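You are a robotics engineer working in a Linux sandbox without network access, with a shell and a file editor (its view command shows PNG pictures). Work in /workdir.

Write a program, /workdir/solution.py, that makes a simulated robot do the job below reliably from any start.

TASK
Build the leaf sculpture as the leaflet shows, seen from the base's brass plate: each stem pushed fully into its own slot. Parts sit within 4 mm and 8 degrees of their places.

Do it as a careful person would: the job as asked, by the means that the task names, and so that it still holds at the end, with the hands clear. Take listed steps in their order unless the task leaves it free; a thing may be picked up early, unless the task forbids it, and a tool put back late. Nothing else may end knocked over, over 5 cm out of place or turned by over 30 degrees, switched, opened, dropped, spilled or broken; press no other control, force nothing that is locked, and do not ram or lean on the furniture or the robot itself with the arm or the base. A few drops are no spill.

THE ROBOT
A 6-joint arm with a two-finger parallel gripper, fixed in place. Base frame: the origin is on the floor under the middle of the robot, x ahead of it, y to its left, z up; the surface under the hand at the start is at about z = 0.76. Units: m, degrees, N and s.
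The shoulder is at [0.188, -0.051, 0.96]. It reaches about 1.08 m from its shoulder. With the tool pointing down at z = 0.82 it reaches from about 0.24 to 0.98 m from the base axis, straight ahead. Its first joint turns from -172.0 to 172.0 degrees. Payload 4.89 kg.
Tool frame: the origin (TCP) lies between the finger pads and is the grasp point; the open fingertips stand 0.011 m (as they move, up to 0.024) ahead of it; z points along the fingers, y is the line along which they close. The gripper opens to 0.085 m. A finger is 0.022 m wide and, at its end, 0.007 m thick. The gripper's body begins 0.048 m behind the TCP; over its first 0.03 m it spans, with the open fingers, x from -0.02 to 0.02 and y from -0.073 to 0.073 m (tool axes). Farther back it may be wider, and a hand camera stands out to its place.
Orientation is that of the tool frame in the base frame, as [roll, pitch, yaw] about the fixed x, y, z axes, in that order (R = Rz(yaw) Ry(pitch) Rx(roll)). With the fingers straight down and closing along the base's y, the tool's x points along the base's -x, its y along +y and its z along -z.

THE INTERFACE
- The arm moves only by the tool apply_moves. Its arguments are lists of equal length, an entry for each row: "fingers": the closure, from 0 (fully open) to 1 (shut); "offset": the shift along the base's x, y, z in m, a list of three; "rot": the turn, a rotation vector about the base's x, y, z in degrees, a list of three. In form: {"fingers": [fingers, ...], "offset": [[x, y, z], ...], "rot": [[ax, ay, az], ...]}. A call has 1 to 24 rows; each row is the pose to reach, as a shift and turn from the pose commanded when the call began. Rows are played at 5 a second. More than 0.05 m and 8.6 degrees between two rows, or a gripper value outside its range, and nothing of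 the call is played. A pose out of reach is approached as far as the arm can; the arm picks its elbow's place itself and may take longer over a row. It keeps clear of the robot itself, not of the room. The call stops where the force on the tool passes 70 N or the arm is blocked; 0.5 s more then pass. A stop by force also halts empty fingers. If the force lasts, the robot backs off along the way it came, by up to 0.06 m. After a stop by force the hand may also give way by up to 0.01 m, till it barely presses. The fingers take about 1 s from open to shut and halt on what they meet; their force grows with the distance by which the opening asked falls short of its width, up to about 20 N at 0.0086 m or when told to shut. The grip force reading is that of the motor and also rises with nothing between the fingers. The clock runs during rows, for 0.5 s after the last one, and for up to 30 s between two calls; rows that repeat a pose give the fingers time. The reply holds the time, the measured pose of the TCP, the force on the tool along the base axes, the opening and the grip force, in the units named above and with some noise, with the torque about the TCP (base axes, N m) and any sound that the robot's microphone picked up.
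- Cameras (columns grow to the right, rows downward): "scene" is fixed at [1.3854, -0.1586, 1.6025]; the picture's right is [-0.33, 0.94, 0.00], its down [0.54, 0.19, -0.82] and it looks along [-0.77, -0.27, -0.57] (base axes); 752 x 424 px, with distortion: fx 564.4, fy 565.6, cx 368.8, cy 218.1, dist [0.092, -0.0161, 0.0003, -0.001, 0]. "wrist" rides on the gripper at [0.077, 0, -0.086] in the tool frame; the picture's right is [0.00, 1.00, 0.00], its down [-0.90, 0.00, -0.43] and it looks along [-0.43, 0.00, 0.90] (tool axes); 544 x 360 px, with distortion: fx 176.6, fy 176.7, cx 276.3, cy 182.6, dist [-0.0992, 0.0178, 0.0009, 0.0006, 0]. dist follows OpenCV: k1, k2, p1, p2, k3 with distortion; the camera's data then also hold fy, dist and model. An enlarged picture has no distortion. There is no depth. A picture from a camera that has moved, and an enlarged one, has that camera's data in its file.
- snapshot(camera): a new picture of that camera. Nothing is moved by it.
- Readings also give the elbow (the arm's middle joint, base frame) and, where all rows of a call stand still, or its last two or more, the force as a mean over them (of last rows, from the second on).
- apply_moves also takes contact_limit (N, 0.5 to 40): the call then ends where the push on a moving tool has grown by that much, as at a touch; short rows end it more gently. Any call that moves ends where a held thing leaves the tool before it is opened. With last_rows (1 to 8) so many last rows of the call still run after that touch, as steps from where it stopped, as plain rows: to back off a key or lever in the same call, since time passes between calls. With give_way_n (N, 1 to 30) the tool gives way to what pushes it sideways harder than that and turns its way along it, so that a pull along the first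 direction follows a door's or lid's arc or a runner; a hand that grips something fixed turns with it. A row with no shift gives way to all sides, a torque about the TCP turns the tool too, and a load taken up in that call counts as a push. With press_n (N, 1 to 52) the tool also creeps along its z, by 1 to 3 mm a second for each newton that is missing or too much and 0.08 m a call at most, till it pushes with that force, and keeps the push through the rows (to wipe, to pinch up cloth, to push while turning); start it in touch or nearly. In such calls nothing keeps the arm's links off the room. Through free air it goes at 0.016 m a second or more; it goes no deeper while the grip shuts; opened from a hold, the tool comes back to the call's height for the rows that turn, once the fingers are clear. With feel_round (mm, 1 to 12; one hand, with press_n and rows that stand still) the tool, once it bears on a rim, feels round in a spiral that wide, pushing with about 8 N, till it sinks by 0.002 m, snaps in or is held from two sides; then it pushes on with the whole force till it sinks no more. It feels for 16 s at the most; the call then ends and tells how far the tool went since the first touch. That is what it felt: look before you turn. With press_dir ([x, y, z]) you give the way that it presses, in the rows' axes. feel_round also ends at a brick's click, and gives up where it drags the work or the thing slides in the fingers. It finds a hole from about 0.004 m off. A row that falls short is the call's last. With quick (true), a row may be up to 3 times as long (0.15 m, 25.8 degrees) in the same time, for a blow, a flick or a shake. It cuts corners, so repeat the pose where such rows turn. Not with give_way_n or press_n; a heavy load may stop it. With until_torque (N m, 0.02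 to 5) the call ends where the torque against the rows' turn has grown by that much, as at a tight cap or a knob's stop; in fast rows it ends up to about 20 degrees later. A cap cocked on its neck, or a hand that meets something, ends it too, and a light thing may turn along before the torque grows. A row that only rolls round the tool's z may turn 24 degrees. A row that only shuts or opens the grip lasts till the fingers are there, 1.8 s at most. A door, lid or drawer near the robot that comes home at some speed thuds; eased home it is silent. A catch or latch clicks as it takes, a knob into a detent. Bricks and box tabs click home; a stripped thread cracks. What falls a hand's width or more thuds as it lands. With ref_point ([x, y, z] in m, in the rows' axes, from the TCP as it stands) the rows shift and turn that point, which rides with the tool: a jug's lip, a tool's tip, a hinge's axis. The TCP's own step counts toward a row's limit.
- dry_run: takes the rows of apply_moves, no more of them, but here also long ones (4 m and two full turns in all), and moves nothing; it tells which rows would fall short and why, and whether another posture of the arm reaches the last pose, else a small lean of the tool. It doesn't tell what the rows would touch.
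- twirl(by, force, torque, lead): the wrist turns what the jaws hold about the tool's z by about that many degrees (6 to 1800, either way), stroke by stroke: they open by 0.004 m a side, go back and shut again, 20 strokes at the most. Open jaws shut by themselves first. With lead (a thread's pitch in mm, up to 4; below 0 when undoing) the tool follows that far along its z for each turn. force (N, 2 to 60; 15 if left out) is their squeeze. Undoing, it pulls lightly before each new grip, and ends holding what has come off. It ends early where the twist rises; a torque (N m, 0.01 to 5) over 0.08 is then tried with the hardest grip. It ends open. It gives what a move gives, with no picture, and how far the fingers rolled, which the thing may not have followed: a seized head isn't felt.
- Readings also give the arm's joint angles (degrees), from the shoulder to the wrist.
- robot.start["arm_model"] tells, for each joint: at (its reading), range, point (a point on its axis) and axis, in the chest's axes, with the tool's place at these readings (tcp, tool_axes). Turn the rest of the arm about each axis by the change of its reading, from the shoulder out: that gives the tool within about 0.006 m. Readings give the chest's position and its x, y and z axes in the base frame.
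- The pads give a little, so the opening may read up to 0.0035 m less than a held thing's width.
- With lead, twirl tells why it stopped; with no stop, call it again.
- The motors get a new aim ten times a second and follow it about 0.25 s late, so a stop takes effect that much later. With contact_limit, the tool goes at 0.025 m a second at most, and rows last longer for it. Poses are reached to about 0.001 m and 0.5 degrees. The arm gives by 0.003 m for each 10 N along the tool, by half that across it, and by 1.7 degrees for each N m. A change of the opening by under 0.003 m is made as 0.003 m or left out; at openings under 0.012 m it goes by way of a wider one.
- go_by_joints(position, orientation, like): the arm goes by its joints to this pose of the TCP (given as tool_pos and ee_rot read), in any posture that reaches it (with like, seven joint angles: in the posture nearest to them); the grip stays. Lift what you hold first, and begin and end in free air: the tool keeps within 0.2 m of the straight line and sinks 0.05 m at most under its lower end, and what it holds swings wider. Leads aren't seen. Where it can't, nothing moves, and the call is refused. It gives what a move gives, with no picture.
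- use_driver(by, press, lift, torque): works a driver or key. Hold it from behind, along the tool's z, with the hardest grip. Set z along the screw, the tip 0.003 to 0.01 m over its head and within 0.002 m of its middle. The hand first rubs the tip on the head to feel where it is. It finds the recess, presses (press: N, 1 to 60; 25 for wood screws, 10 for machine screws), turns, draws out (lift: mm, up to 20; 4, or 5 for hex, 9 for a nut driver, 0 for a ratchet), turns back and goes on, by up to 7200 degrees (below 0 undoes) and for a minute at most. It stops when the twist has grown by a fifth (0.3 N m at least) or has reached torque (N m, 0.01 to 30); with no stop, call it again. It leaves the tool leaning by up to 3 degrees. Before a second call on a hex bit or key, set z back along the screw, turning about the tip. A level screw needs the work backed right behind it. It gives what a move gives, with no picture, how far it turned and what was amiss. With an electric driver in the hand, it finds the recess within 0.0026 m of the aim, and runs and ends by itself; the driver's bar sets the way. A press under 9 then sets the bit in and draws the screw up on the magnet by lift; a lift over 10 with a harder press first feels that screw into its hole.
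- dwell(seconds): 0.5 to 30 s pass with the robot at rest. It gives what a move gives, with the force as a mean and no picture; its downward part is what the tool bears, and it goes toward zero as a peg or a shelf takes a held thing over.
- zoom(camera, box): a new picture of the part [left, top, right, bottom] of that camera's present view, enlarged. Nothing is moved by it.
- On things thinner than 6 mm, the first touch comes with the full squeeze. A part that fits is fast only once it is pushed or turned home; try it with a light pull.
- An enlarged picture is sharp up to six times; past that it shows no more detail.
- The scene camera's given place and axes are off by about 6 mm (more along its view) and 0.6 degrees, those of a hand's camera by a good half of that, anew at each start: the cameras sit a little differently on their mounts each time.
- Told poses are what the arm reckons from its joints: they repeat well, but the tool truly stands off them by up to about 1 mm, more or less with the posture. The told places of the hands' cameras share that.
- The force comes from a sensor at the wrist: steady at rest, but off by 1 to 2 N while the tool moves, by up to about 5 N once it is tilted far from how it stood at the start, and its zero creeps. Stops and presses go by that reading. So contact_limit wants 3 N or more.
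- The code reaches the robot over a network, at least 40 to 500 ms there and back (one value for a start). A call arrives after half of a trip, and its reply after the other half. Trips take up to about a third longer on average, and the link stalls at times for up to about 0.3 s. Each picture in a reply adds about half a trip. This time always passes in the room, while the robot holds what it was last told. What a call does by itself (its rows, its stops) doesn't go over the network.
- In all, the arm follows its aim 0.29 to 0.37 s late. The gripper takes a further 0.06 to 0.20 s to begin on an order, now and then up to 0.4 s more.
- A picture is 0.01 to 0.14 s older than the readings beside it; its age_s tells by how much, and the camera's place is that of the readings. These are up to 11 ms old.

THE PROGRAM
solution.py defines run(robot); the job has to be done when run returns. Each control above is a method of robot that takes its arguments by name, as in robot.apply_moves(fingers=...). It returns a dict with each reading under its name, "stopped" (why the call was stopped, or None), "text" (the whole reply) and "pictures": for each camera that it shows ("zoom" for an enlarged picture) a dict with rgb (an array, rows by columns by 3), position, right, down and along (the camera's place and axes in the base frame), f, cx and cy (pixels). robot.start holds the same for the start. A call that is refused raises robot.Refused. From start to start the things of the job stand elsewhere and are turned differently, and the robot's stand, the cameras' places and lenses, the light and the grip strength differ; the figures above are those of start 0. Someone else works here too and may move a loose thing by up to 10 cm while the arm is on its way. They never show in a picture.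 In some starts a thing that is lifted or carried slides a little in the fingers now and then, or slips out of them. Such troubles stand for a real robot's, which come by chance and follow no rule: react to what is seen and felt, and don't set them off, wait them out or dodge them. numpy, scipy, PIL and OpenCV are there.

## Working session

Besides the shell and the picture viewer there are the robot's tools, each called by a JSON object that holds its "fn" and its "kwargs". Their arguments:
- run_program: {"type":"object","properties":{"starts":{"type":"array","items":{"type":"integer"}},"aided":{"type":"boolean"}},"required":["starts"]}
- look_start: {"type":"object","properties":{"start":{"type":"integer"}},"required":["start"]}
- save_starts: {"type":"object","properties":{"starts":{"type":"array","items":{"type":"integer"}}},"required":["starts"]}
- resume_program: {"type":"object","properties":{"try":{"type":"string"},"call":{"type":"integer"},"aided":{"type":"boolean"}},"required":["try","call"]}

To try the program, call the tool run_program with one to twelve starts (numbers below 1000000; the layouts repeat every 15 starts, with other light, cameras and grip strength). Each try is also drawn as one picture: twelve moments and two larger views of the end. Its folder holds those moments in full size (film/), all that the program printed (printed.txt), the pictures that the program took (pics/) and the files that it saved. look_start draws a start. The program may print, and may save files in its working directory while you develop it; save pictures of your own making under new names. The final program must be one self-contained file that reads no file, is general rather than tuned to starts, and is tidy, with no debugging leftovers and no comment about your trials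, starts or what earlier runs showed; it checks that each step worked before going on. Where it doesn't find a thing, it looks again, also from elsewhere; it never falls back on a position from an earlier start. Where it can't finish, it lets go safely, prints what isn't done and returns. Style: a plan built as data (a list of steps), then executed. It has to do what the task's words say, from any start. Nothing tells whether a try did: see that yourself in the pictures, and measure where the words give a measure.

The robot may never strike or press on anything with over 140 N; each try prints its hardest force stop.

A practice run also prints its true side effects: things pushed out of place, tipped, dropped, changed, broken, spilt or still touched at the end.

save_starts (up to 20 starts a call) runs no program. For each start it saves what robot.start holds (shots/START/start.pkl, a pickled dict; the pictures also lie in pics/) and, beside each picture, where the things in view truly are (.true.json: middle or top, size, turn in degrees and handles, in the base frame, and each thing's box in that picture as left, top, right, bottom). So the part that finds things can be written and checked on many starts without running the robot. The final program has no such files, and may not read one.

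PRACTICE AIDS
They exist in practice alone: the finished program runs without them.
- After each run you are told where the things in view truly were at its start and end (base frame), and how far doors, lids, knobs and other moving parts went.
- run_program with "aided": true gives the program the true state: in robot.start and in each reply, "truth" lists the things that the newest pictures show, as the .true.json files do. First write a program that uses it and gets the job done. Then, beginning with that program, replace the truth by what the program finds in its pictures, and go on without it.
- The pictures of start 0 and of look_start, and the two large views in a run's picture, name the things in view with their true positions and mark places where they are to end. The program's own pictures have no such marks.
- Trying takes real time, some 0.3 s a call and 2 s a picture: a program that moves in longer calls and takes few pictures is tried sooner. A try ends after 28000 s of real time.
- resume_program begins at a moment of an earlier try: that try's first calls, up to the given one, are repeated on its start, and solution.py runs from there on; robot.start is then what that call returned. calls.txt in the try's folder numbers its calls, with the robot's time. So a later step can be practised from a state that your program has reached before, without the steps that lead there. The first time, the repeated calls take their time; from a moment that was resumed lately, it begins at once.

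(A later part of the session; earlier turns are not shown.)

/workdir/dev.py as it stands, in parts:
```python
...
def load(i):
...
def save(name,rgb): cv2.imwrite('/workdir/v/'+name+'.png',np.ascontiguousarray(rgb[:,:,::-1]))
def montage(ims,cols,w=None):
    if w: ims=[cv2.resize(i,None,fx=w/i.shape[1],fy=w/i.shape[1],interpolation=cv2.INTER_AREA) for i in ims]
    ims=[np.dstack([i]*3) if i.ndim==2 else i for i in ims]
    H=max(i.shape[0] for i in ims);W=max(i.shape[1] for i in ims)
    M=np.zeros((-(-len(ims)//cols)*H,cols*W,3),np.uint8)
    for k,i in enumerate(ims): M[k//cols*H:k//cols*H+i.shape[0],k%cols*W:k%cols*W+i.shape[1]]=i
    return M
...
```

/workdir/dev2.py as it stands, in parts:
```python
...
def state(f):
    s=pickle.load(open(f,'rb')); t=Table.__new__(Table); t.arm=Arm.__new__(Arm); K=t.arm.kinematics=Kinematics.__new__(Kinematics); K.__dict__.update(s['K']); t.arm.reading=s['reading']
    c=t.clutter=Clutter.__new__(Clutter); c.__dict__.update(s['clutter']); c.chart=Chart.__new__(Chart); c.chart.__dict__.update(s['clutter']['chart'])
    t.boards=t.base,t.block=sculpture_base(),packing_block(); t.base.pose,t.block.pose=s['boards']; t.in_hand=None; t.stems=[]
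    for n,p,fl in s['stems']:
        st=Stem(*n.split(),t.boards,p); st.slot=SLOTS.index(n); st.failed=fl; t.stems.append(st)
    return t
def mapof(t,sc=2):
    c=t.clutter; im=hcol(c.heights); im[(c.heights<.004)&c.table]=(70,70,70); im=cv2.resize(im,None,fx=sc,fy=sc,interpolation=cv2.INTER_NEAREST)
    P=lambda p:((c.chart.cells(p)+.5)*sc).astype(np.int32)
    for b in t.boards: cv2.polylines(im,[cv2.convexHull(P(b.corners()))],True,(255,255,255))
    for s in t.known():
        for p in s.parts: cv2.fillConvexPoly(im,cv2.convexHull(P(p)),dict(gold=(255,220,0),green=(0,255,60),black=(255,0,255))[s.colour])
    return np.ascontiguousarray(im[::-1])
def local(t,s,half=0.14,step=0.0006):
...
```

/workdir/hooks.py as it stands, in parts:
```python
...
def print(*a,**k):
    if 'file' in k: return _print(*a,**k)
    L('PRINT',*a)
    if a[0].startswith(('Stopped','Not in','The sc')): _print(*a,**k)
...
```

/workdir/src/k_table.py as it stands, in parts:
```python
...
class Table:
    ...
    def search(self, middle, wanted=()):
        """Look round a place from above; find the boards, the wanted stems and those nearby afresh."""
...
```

```bash
cd /workdir; cat lg.sh mj.py; ./lg.sh 026_start78 610 626 200 40; ./lg.sh 026_start78 674 700 200 50
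```

```text
#!/bin/bash
# log lines between two calls
awk -v a=$2 -v b=$3 '$1>=a && $1<=b' runs/$1/log.txt | grep -v "SHIFTED mug" | sed -E "s/ +/ /g; s/, /,/g; s/'//g; s/stopped in row.*F /F/" | cut -c1-${4:-170} | head -${5:-60}
import sys,cv2,numpy as np,glob
# mj.py width cols run:call ...
w=int(sys.argv[1]); cols=int(sys.argv[2]); ims=[]
for a in sys.argv[3:]:
    r,c=a.split(':'); d=sorted(glob.glob(f'/workdir/runs/*start{r}'))[-1] if '_' not in r else '/workdir/runs/'+r
    for f in sorted(glob.glob(f'{d}/d{int(c):04d}_*.jpg')):
        i=cv2.imread(f); s=min(w/i.shape[1],w*.36/i.shape[0]); i=cv2.resize(i,None,fx=s,fy=s,interpolation=cv2.INTER_AREA); cv2.putText(i,a,(3,16),0,.6,(0,255,255),2); ims.append(i)
H=max(i.shape[0] for i in ims);W=max(i.shape[1] for i in ims)
M=np.zeros((-(-len(ims)//cols)*H,cols*W,3),np.uint8)
for k,i in enumerate(ims): M[k//cols*H:k//cols*H+i.shape[0],k%cols*W:k%cols*W+i.shape[1]]=i
cv2.imwrite('/workdir/v/a.png',M)
 610 990.3 fit tall black rest True q0.83/0.83 n1 views [0.81,0.37] foot [0.2,-0.3,0.3] rot [-0.1,0.2,-0.3] err[1.2,-1.5,-0.2] tilt 0/0
 610 990.3 MOVE tall gold (shank,2,2,25,1) G m 0.004 -> hole [0.317,0.52,0.768] cpu 4.3
 615 1004.0 fit tall gold rest True q0.72/0.72 n1 views [0.65,0.78] foot [0.4,0.3,-0.0] rot [0.1,-0.1,-0.0] err[1.0,-0.4,-0.5] tilt 91/92
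 617 1010.8 stop F[0.5,-0.3,-0.2] w 0.018
 617 1010.8 feel True short of far [-0.3,-0.5,2.2] low z 0.0 F [0.5,-0.3,-0.2]
 619 1013.9 grip 0.0 -> 0.0061 24.7
 623 1015.8 fit tall gold held True q0.23/0.65 n4 views [0.74,0.6] foot [1.0,-14.3,2.3] rot [-15.8,0.3,3.7] err[1.1,0.2,1.6] tilt 107/109
 623 1015.8 PRINT tall gold stem: held so,it leaves no room for the hand
 623 1015.8 lower [0.346,0.065,0.788]
 624 1022.4 stop F[0.0,0.4,-0.7] w 0.0
 624 1022.4 heard: thud
 624 1022.4 PRINT tall gold stem: the stem slipped out of the fingers
 624 1022.4 SEARCH [0.313,0.464,0.858]
 674 1105.8 reg 0.83 moved [0.2,-0.0] views [[-0.1,-0.0,-0.0],[0.1,0.1,0.0]] err[0.7,-0.6] yaw -58.9/-59.0
 674 1105.8 reg 0.99 moved [0.1,-0.0] views [[-0.1,-0.1,-0.1],[-0.1,0.0,-0.1]] err[0.5,0.1] yaw 90.0/-90.0
 674 1105.8 base err[0.7,-0.6] yaw -58.9/-59.0 block err[0.5,0.1] yaw 90.0/-90.0 cpu 4 rss 583
 674 1105.8 short gold err[0.2,-0.1,-0.9] tilt 1/0 HOME
 674 1105.8 short green err[1.2,-1.3,-1.1] tilt 1/0 HOME
 674 1105.8 short black err[0.8,0.1,-0.3] tilt 0/0 HOME
 674 1105.8 medium gold err[0.7,-0.8,-0.5] tilt 1/0 HOME
 674 1105.8 medium green err[0.2,-0.2,0.9] tilt 0/0 HOME
 674 1105.8 medium black err[0.5,-0.6,-0.3] tilt 1/0 HOME
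 674 1105.8 tall gold err[0.1,-0.1,0.3] tilt 90/90 
 674 1105.8 tall green err[0.5,0.3,-0.2] tilt 91/92 
 674 1105.8 tall black err[1.1,-1.2,-0.2] tilt 0/0 HOME
 674 1105.8 MOVE tall gold (collar,1,2,25,1) G m 0.004 -> lay [0.358,0.01,0.767] cpu 6.5
 679 1128.0 fit tall gold rest True q0.63/0.63 n1 views [0.47,0.64] foot [-0.1,-0.1,-0.6] rot [0.0,0.1,2.6] err[-0.5,-0.0,0.5] tilt 90/90
 681 1135.2 feel False short of far [-0.2,0.0,0.2] low z -1.8 F [-0.4,-0.2,-0.8]
 682 1136.9 grip 0.0 -> 0.018 25.9
 685 1138.9 fit tall gold held True q0.37/0.81 n18 views [0.87,0.61] foot [-0.1,-4.8,0.8] rot [-14.1,-0.1,-0.5] err[0.5,-0.3,0.0] tilt 104/104
 685 1138.9 lower [0.366,-0.005,0.788]
 686 1147.9 SHIFTED medium black leaf stem [-3.0,-4.0,1.0] yaw -59.0 -58.0 since 685
 687 1150.7 SHIFTED medium black leaf stem [3.0,5.0,-1.0] yaw -58.0 -59.0 since 686
 687 1150.7 stop F[0.3,-0.7,2.0] w 0.0119
 687 1150.7 PRINT tall gold stem: stopped in row 10: the force on the tool passed its limit at 72 N (the readings are from after the stop); the commanded pose is now the measured one
 687 1150.7 lower [0.378,-0.131,0.788]
 688 1159.1 stop F[0.0,0.4,4.8] w 0.0136
 688 1159.1 PRINT tall gold stem: stopped in row 17: the force on the tool passed its limit at 109 N (the readings are from after the stop); the commanded pose is now the measured one
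 688 1159.1 lower [0.366,0.035,0.788]
 689 1167.3 stop F[-0.6,-0.4,3.3] w 0.0139
 689 1167.3 PRINT tall gold stem: stopped in row 17: the force on the tool passed its limit at 80 N (the readings are from after the stop); the commanded pose is now the measured one
 689 1167.3 lower [0.386,-0.025,0.788]
 690 1173.4 stop F[0.1,-2.7,5.8] w 0.0136
 690 1173.4 PRINT tall gold stem: stopped in row 7: the force on the tool passed its limit at 106 N (the readings are from after the stop); the commanded pose is now the measured one
 690 1173.4 lower [0.182,0.491,0.785]
 694 1196.3 feel False short of far [0.4,0.0,0.3] low z -3.9 F [-0.4,-0.1,-1.8]
 696 1199.2 heard: thud,thud
 696 1199.2 grip 0.03 -> 0.0304 0.0
 700 1201.2 fit tall gold rest False q0.01/0.01 n1 views [0.01,0.0] foot [0.0,0.0,0.0] rot [0.0,0.0,0.0] err[-19.5,3.0,758.5] tilt 90/92
 700 1201.2 SEARCH [0.273,0.47,0.764]
```

```bash
cd /workdir; export OMP_NUM_THREADS=1 OPENBLAS_NUM_THREADS=1; ls runs/026_start78/d06*.jpg runs/026_start78/s*.pkl; cat > t_x.py <<'EOF'
exec(open('dev2.py').read())
t=state('runs/026_start78/s0098_survey.pkl'); ims=[mapof(t,3)]; s=next(s for s in t.stems if s.name=='tall gold'); ims.append(local(t,s,.2))
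save('a',montage(ims,2))
EOF
python t_x.py
```

```text
runs/026_start78/d0605_held.jpg
runs/026_start78/d0610_rest.jpg
runs/026_start78/d0615_rest.jpg
runs/026_start78/d0623_held.jpg
runs/026_start78/d0647_rest.jpg
runs/026_start78/d0655_held.jpg
runs/026_start78/d0679_rest.jpg
runs/026_start78/d0685_held.jpg
runs/026_start78/s0098_survey.pkl
runs/026_start78/s0810_nomove.pkl
runs/026_start78/s0901_survey.pkl
runs/026_start78/s0949_nomove.pkl
runs/026_start78/s1041_nomove.pkl
runs/026_start78/s1041_survey.pkl
runs/026_start78/s1133_nomove.pkl
runs/026_start78/s1133_survey.pkl
```

View /workdir/v/a.png

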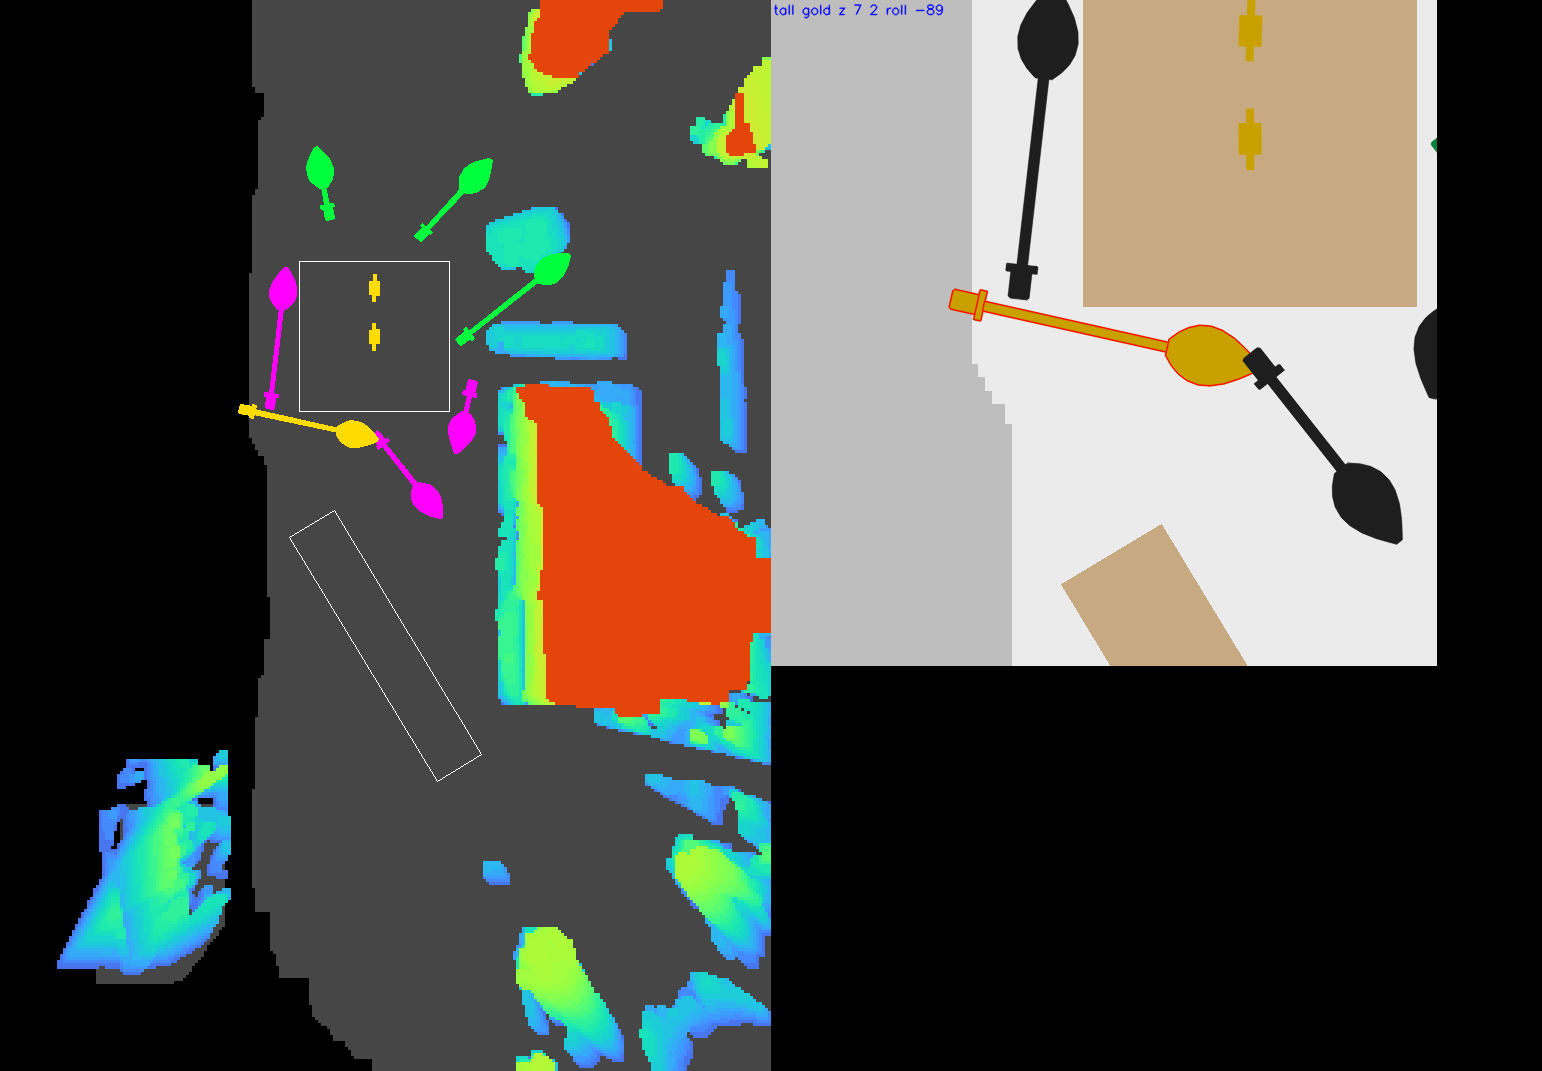

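```bash
cd /workdir; cat > stat_piv.py <<'EOF'
import re,glob,sys
rows=[]
for f in sorted(glob.glob('runs/02[0-9]_start*/log.txt')+glob.glob('runs/0[3-9][0-9]_start*/log.txt')):
    L=open(f).read().split('\n'); cur=None
    for l in L:
        m=re.search(r"MOVE (\w+) (\w+) \('(\w+)', ([-\d.]+), (-?\d+), (-?\d+), (-?\d+)\) (G?) m ([\d.]+) -> (\w+)",l)
        if m: cur=dict(f=f[5:16],call=l.split()[0],size=m[1],col=m[2],kind=m[3],place=m[4],pitch=m[6],to=m[10],rots=[],lost='',tilt=None); rows.append(cur); continue
        if not cur: continue
        m=re.search(r"rest .* tilt (\d+)/(\d+)",l)
        if m and cur['tilt'] is None: cur['tilt']=int(m[1])
        m=re.search(r"fit .* held .* rot \[([-\d.]+), ([-\d.]+), ([-\d.]+)\].*tilt (\d+)/(\d+)",l)
        if m: cur['rots'].append(round(max(abs(float(m[1])),abs(float(m[2])))))
        if 'left the tool' in l or 'slipped' in l: cur['lost']='LOST@%d'%len(cur['rots'])
from collections import defaultdict
G=defaultdict(list)
for r in rows:
    if r['tilt'] is None or r['kind']=='press': continue
    G[(r['tilt']>45,r['size'],r['col']=='gold',r['kind'],r['place'] if r['kind']=='shank' else '')].append((str(max(r['rots'])) if r['rots'] else '')+r['lost'])
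for k in sorted(G): print('lying' if k[0] else 'stand',k[1],'GOLD' if k[2] else 'oth',k[3],k[4],' '.join(G[k]))
EOF
python stat_piv.py; python - <<'EOF'
import json,glob
t=json.load(open(glob.glob('/workdir/shots/3/pics/*scene*.true.json')[0]))
x=t if isinstance(t,list) else t.get('things',t)
for o in x:
    if 'tall gold' in o['name']: print(o)
EOF
```

```text
stand medium oth leaf  0 1 1 1 0
stand medium oth shank 2 1
stand medium oth shank 3 15 1 0 1 1 1 1 1
stand medium GOLD leaf  1 2
stand medium GOLD shank 2 1 1
stand medium GOLD shank 3 1
stand short oth leaf  0 0 1 1 1 1 1 1 1 1
stand short oth shank 1 0 1
stand short GOLD leaf  1 1 1 1
stand tall oth leaf  0 0 0
stand tall oth shank 3 0 0 1
stand tall oth shank 4 1 1 1
stand tall GOLD leaf  0 14
lying medium oth collar  13 1
lying medium oth flange  0 0
lying medium oth shank 1 0 0 0 0
lying medium oth shank 2 1 2 1                          0 0 0  1 1 2 0LOST@1 1 1 0 1 0 0 2 6 1 1 0 LOST@0 3 1 1 1
lying medium oth shank 3                       1 1 0
lying medium GOLD shank 1 0 0 20 0 1 LOST@0 14
lying medium GOLD shank 2 4 1 0 10 1 1 4 1 0 1 2
lying medium GOLD shank 3 0 1 0 1 1 1
lying short oth collar  1 0 1 0 0 0 0 1 6
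lying short oth edges  1
lying short oth flange   0 1 2 2 1 0  1 1 0 1 2 1
lying short oth leaf  0 0
lying short oth shank 1 0 2 4 1 1 2 1 0 LOST@0 0 0 1 2 1 1 1 1 1 13 2 14 6 5LOST@4 0 6 4 18 4 4 6 1 1 2 0 2 1 LOST@0 2 LOST@0 0 0 4 1 1 1 0 0 1 1
lying short GOLD collar  0 2 0
lying short GOLD flange  0
lying short GOLD leaf   1  1
lying short GOLD shank 1 0 6 1 2 1 0 0 1 0 0 LOST@0 0 1 1 0  4 1 1 1
lying tall oth leaf  0
lying tall oth shank 1 0 0
lying tall oth shank 2 8 16 2 3
lying tall oth shank 3 1 15 2 2 1 0 1 3 0 1 0 2 1 0 1 4 0
lying tall oth shank 4 0 1 0
lying tall oth shank 5 0 1LOST@1 3 2 1
lying tall GOLD collar  14
lying tall GOLD flange  2 2
lying tall GOLD leaf  0
lying tall GOLD shank 1 14
lying tall GOLD shank 2 16LOST@1  16LOST@1 16LOST@1 1
lying tall GOLD shank 3 6 2 0 2  0 2  2
lying tall GOLD shank 5 2
{'name': 'tall gold leaf stem', 'centre': [0.294, 0.469, 0.765], 'size': [0.036, 0.013, 0.189], 'yaw': 77.0, 'tilt': 92, 'foot_top_z': [0.755, 0.774], 'box': [352, 220, 422, 269]}
```

```bash
cd /workdir; sed -n 1,110p src/e_boards.py; for r in runs/02[3-9]_start*; do grep -H SHIFTED $r/log.txt | grep -v "mug" | awk '{print}' | sed -E "s/ +/ /g; s/, /,/g" | cut -c6-130 | head -6; done | head -50
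```

```text
# ---------------------------------------------------------------------------
# The sculpture's base and the packing block
# ---------------------------------------------------------------------------

TABLE = 0.76


def rectangle(half, spacing):
    """Points along a level rectangle, clear of its corners, and the way round at each."""
    corners = np.array([(1, -1, 0), (1, 1, 0), (-1, 1, 0), (-1, -1, 0), (1, -1, 0)]) * [*half, 0]
    points, ways = [], []
    for a, b in zip(corners, corners[1:]):
        shares = np.linspace(0.2, 0.8, 3) if spacing is None else \
            np.linspace(0.04, 0.96, int(np.linalg.norm(b - a) / spacing))
        points += [a + (b - a) * t for t in shares]
        ways += [unit(b - a)] * len(shares)
    return np.array(points), np.array(ways)


class Board:
    """A flat box with holes. Its frame is in the middle of its top, x along the holes' long sides."""

    shows_against_hand = False

    def __init__(self, size, holes, hole_size, pale):
        self.size, self.pose = np.array(size), None
        self.holes = np.array([(x, y, 0) for x, y in holes])
        self.top = TABLE + size[2]
        rim, ways = rectangle(np.array(hole_size) / 2, None)
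        self.points = (self.holes[:, None] + rim).reshape(-1, 3)
        self.ways = np.tile(ways, (len(self.holes), 1))
        self.which = np.repeat(np.arange(len(self.holes)), len(rim))
        if pale:
            rim, ways = rectangle(self.size[:2] / 2, 0.015)
            self.points, self.ways = np.vstack([self.points, rim]), np.vstack([self.ways, -ways])
            self.which = np.append(self.which, [-1] * len(rim))
        self.filled = set()

    def corners(self, margin=0.0):
        x, y, z = self.size
        return apply(self.pose, box((-x / 2 - margin, x / 2 + margin), (-y / 2 - margin, y / 2 + margin), (-z, 0)))

    def hides(self, eye, points):
        """Which of these points lie behind it, seen from the eye."""
        eye, points = apply(inverse(self.pose), eye), apply(inverse(self.pose), points)
        low, high = self.size * [-0.5, -0.5, -1], self.size * [0.5, 0.5, 0]
        ends = (np.array([low, high])[:, None] - eye) / (points - eye + 1e-12)
        return ends.min(0).max(1) < np.minimum(ends.max(0).min(1), 1)

    def outline(self, view):
        """Points of the rims, the pictured way from dark to light at each, and their holes' numbers."""
        open_ = ~np.isin(self.which, list(self.filled))
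        points = self.points[open_]
        a, b = (view.project(apply(self.pose, p))[0] for p in (points, points + 0.001 * self.ways[open_]))
        return points, unit((b - a)[:, ::-1] * [-1, 1] + 1e-9), self.which[open_]

    @staticmethod
    def contrast(view, lines, which):
        light = sample(view.rgb, lines).astype(np.float32) @ np.float32([0.2, 0.4, 0.4]) + 15
        rise = ndimage.uniform_filter1d(np.diff(np.log(light), axis=1), 9, axis=1, mode="constant") * 9
        return np.diff(light, axis=1), ramp(rise, 0.05, np.where(which < 0, 0.2, 0.4)[:, None])

    def match(self, spots, tolerance=0.004):
        """The pose that lays most holes on these spots, and about how many."""
        best = (0, None)
        if len(spots) < 2:
            return best
        tree, seen, holes = cKDTree(spots), spots @ [1, 1j], self.holes[:, :2] @ [1, 1j]
        gaps = seen[None] - seen[:, None]
        for one, other in itertools.combinations(holes, 2):
            a, b = np.nonzero(abs(abs(gaps) - abs(other - one)) < tolerance)
            if len(a) and 0.06 < abs(other - one) < 0.135:
                spin = np.exp(1j * np.angle(gaps[a, b] / (other - one)))
                middle = (seen[a] + seen[b]) / 2 - spin * (one + other) / 2
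                laid = middle[:, None] + spin[:, None] * holes
                misses = tree.query(np.stack([laid.real, laid.imag], -1))[0]
                scores = np.exp(-(misses / (1.5 * tolerance)) ** 2).sum(1)
                k = scores.argmax()
                if scores[k] > best[0]:
                    best = scores[k], pose([middle[k].real, middle[k].imag, self.top],
                                           turn(UP, np.degrees(np.angle(spin[k]))))
        return best

    def trace(self, views):
        """The pose near its last one at which these views show a pale rectangle of its size."""
        chart = Chart(self.pose[:3, 3], 0.36, 0.003)
        pale = np.zeros(chart.size[::-1], np.float32)
        for view in views:
            r, _, b = np.moveaxis(np.log((view.rgb + np.float32(8)) / (view.camera.table_colour + 8)), -1, 0)
            pale += view.on_plane((ramp(b - r, 0.1, 0.3) * ramp(b, -0.3, 0) - 0.5) * view.clear, chart, self.top)
        cells = (np.indices((141, 141)).T - 70) * chart.step
        trials = []
        for angle in range(-60, 61, 2):
            rotation = turn(UP, angle) @ self.pose[:3, :3]
            outside = (abs(cells @ rotation[:2, :2]) - self.size[:2] / 2).max(2)
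            pattern = np.float32(outside < 0) - (abs(outside - 0.0075) < 0.0075)
            _, score, _, cell = cv2.minMaxLoc(cv2.matchTemplate(pale, pattern, cv2.TM_CCORR))
            trials.append((score, pose([*chart.places(np.add(cell, 70)), self.top], rotation)))
        return max(trials, key=lambda trial: trial[0])[1]


def sculpture_base():
    """Its -y side, along the row of five slots, bears the plate; slot 0 is the leftmost from there."""
    slots = [((k - 4) * 0.04, 0.012 if k % 2 else -0.012) for k in range(9)]
    return Board((0.38, 0.07, 0.032), slots, (0.0126, 0.0076), pale=True)


def packing_block():
    return Board((0.2, 0.2, 0.024), itertools.product((-0.065, 0, 0.065), repeat=2), (0.0136, 0.0086), pale=False)

023_start60/log.txt: 233 332.8 SHIFTED tall gold leaf stem [11.0,0.0,-9.0] yaw 90.0 8.0 since 232
023_start60/log.txt: 720 1115.3 SHIFTED sculpture leaflet [-8.0,-1.0,0.0] yaw 171.0 170.0 since 709
023_start61/log.txt: 225 300.1 SHIFTED tall gold leaf stem [-3.0,-2.0,0.0] yaw 35.0 37.0 since 224
023_start69/log.txt: 147 189.6 SHIFTED short black leaf stem [1.0,0.0,0.0] yaw 108.0 115.0 since 146
023_start73/log.txt: 513 870.4 SHIFTED tall gold leaf stem [0.0,1.0,0.0] yaw -37.0 -54.0 since 512
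023_start73/log.txt: 531 906.8 SHIFTED tall gold leaf stem [1.0,1.0,0.0] yaw -30.0 -50.0 since 530
025_start62/log.txt: 105 121.9 SHIFTED short gold leaf stem [3.0,2.0,0.0] yaw 45.0 53.0 since 104
025_start62/log.txt: 105 121.9 SHIFTED short black leaf stem [5.0,2.0,0.0] yaw 95.0 98.0 since 104
025_start70/log.txt: 199 317.8 SHIFTED short gold leaf stem [-2.0,3.0,-1.0] yaw -50.0 -58.0 since 198
026_start78/log.txt: 221 348.0 SHIFTED short green leaf stem [-11.0,-22.0,0.0] yaw -169.0 -169.0 since 220
026_start78/log.txt: 686 1147.9 SHIFTED medium black leaf stem [-3.0,-4.0,1.0] yaw -59.0 -58.0 since 685
026_start78/log.txt: 687 1150.7 SHIFTED medium black leaf stem [3.0,5.0,-1.0] yaw -58.0 -59.0 since 686
026_start78/log.txt: 910 1537.0 SHIFTED medium gold leaf stem [0.0,0.0,40.0] yaw 120.0 120.0 since 909
026_start78/log.txt: 913 1544.7 SHIFTED medium gold leaf stem [-41.0,55.0,146.0] yaw 120.0 18.0 since 912
026_start78/log.txt: 914 1549.2 SHIFTED medium gold leaf stem [1.0,59.0,-101.0] yaw 18.0 -58.0 since 913
026_start80/log.txt: 199 275.6 SHIFTED short black leaf stem [36.0,66.0,0.0] yaw 35.0 31.0 since 198
026_start80/log.txt: 274 408.2 SHIFTED medium green leaf stem [0.0,1.0,0.0] yaw 0.0 -8.0 since 273
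026_start82/log.txt: 221 300.9 SHIFTED tall black leaf stem [0.0,5.0,0.0] yaw -141.0 -141.0 since 220
026_start82/log.txt: 339 496.2 SHIFTED medium green leaf stem [45.0,18.0,0.0] yaw 174.0 173.0 since 338
026_start85/log.txt: 331 418.3 SHIFTED short gold leaf stem [49.0,-2.0,0.0] yaw -50.0 -50.0 since 330
026_start85/log.txt: 341 438.3 SHIFTED short gold leaf stem [25.0,42.0,0.0] yaw -50.0 -50.0 since 340
026_start85/log.txt: 353 470.9 SHIFTED short gold leaf stem [19.0,15.0,0.0] yaw -50.0 -50.0 since 352
026_start85/log.txt: 364 494.6 SHIFTED short gold leaf stem [-18.0,15.0,0.0] yaw -50.0 -53.0 since 363
026_start85/log.txt: 375 519.3 SHIFTED short gold leaf stem [5.0,-23.0,0.0] yaw -54.0 -52.0 since 374
026_start85/log.txt: 597 914.6 SHIFTED tall black leaf stem [0.0,1.0,0.0] yaw 180.0 163.0 since 596
```

```bash
cd /workdir; ./lg.sh 026_start78 366 463 215 70 | grep -v -E "stop F| reg .* 0.[0-9]* moved \[0.0,0.0\]" | cut -c1-200 | head -48
```

```text
 366 623.6 fit medium green rest True q0.86/0.86 n1 views [0.85,0.79] foot [-0.1,0.1,0.9] rot [0.2,0.1,-0.8] err[0.2,-0.2,0.9] tilt 0/0
 366 623.6 MOVE medium gold (leaf,5,1,90,1) m 0.004 -> SLOT [0.429,0.099,0.776] cpu 1.7
 369 631.6 fit medium gold rest True q0.65/0.65 n1 views [0.73,0.55] foot [0.2,0.2,-0.0] rot [-0.0,0.2,0.4] err[0.1,0.6,0.9] tilt 0/0
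 371 637.7 feel False short of far [-1.1,-0.2,-0.1] low z 122.7 F [0.4,-1.0,0.6]
 372 639.5 grip 0.0 -> 0.0041 21.8
 375 641.5 fit medium gold held True q0.67/0.68 n2 views [0.7,0.61] foot [-0.1,0.9,-0.4] rot [0.1,-0.1,-0.3] err[0.3,0.3,0.4] tilt 0/0
 380 651.1 reg 0.94 moved [-0.0,-0.1] views [[-0.1,0.1,0.0],[0.1,-0.1,0.1]] err[0.7,-0.7] yaw -58.9/-59.0
 380 651.1 fit medium gold held True q0.84/0.91 n2 views [0.69,0.87] foot [-1.7,1.0,-1.5] rot [-0.1,0.9,-0.3] err[0.1,0.6,2.9] tilt 1/0
 384 654.5 reg 0.88 moved [-0.0,0.1] views [[-0.1,0.0,0.0],[0.1,-0.1,0.1]] err[0.6,-0.6] yaw -59.0/-59.0
 384 654.5 fit medium gold held True q0.84/0.88 n2 views [0.68,0.89] foot [-3.3,0.8,-1.1] rot [-0.2,1.6,-0.3] err[-0.6,0.7,3.3] tilt 1/1
 386 659.5 feel True short of far [-0.0,0.4,6.2] low z 149.9 F [0.0,-0.7,0.9]
 391 662.3 reg 0.89 moved [0.0,-0.0] views [[-0.1,0.0,0.0],[0.1,-0.0,0.1]] err[0.7,-0.6] yaw -59.0/-59.0
 391 662.3 fit medium gold held True q0.85/0.86 n2 views [0.74,0.86] foot [-2.6,0.9,-1.3] rot [-0.1,1.3,-0.5] err[-0.1,0.2,3.6] tilt 1/2
 393 667.2 feel True short of far [0.0,0.5,6.1] low z 150.0 F [0.2,-1.0,0.5]
 394 668.6 SHOW
 397 672.7 fit medium gold held True q0.81/0.84 n2 views [0.72,0.81] foot [-0.3,1.0,-3.5] rot [0.1,0.1,-0.7] err[-0.1,-0.3,0.5] tilt 1/1
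 401 677.8 reg 0.94 moved [0.0,-0.1] views [[-0.1,0.1,0.1],[0.1,-0.1,0.1]] err[0.7,-0.7] yaw -58.9/-59.0
 401 677.8 fit medium gold held True q0.87/0.91 n2 views [0.77,0.87] foot [0.3,-0.1,-1.7] rot [-0.3,0.1,0.7] err[0.4,-0.6,1.6] tilt 0/0
 405 681.2 reg 0.88 moved [-0.0,0.0] views [[-0.1,0.1,-0.0],[0.1,-0.1,0.2]] err[0.6,-0.7] yaw -58.9/-59.0
 405 681.2 fit medium gold held True q0.85/0.85 n2 views [0.69,0.9] foot [-1.7,-0.7,-1.0] rot [-0.4,0.8,0.6] err[-0.4,0.7,2.7] tilt 1/0
 407 686.1 feel True short of far [0.5,0.5,5.2] low z 152.5 F [-0.2,-1.1,0.8]
 412 688.9 reg 0.90 moved [0.0,0.1] views [[-0.1,0.0,0.0],[0.1,-0.0,0.1]] err[0.7,-0.6] yaw -59.0/-59.0
 412 688.9 fit medium gold held True q0.78/0.84 n2 views [0.73,0.76] foot [-0.1,-0.4,-0.9] rot [-0.3,0.2,0.9] err[-0.1,-0.1,2.5] tilt 1/1
 414 693.8 feel True short of far [0.0,0.3,5.4] low z 152.6 F [0.4,-1.0,0.5]
 419 696.6 reg 0.88 moved [-0.0,0.0] views [[-0.1,0.1,-0.0],[0.1,-0.1,0.1]] err[0.6,-0.6] yaw -58.9/-59.0
 419 696.6 fit medium gold held True q0.87/0.87 n2 views [0.71,0.92] foot [-1.6,-0.2,-1.0] rot [-0.4,0.8,0.9] err[0.3,0.2,1.8] tilt 1/1
 421 701.6 feel True short of far [0.4,0.0,5.6] low z 152.8 F [0.2,-1.1,0.6]
 426 704.4 reg 0.86 moved [0.1,-0.1] views [[-0.1,0.2,0.1],[0.1,-0.1,0.2]] err[0.7,-0.7] yaw -59.0/-59.0
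 426 704.4 fit medium gold held True q0.86/0.87 n2 views [0.71,0.89] foot [-1.8,-0.4,-0.9] rot [-0.3,1.0,0.8] err[0.2,0.0,1.9] tilt 0/1
 428 709.5 feel True short of far [-0.2,0.2,5.5] low z 152.6 F [0.2,-0.9,0.8]
 433 712.2 reg 0.85 moved [-0.1,-0.0] views [[-0.1,0.1,0.0],[0.1,-0.1,0.2]] err[0.7,-0.8] yaw -58.9/-59.0
 433 712.2 fit medium gold held True q0.82/0.87 n2 views [0.69,0.85] foot [-1.8,-0.3,-0.8] rot [-0.3,0.9,0.8] err[0.1,0.4,3.0] tilt 0/1
 435 717.3 feel True short of far [-0.7,-0.7,5.6] low z 152.6 F [0.1,-1.2,0.7]
 440 720.0 reg 0.89 moved [0.0,0.0] views [[-0.1,0.1,0.1],[0.1,-0.1,0.2]] err[0.7,-0.7] yaw -58.9/-59.0
 440 720.0 fit medium gold held True q0.78/0.86 n2 views [0.8,0.86] foot [0.9,-0.5,-3.7] rot [-0.3,0.2,0.6] err[1.3,-1.4,-0.7] tilt 1/1
 442 725.7 feel True short of far [-0.5,-0.3,2.6] low z 152.7 F [0.3,-0.8,0.9]
 447 728.5 reg 0.86 moved [-0.1,0.0] views [[-0.1,0.1,0.1],[0.1,-0.1,0.2]] err[0.6,-0.7] yaw -59.0/-59.0
 447 728.5 fit medium gold held True q0.88/0.89 n2 views [0.75,0.9] foot [0.1,0.3,-0.3] rot [-0.0,0.1,0.1] err[0.7,-1.0,-0.7] tilt 0/0
 449 734.0 feel True short of far [0.1,-0.3,2.4] low z 152.8 F [0.3,-1.2,1.0]
 454 736.8 reg 0.86 moved [-0.0,0.0] views [[-0.1,0.0,0.1],[0.1,-0.1,0.1]] err[0.6,-0.7] yaw -58.9/-59.0
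 454 736.8 fit medium gold held True q0.88/0.88 n2 views [0.79,0.87] foot [0.0,0.1,-0.1] rot [0.0,0.1,0.1] err[1.5,-1.4,-0.3] tilt 0/0
 456 742.6 feel False short of far [0.9,0.3,0.0] low z 150.1 F [1.0,-2.1,-0.3]
 457 745.8 feel True short of far [0.3,0.4,5.8] low z 137.0 F [1.7,-1.0,1.4]
 460 745.8 reg 0.84 moved [0.1,-0.2] views [[-0.1,0.1,0.1],[0.1,-0.1,0.1]] err[0.7,-0.8] yaw -58.9/-59.0
 460 745.8 fit medium gold held True q0.84/0.87 n2 views [0.81,0.77] foot [1.5,0.9,0.2] rot [0.3,-0.6,-0.0] err[0.7,-0.8,0.1] tilt 1/1
 461 749.1 grip 0.016 -> 0.0159 0.1
```

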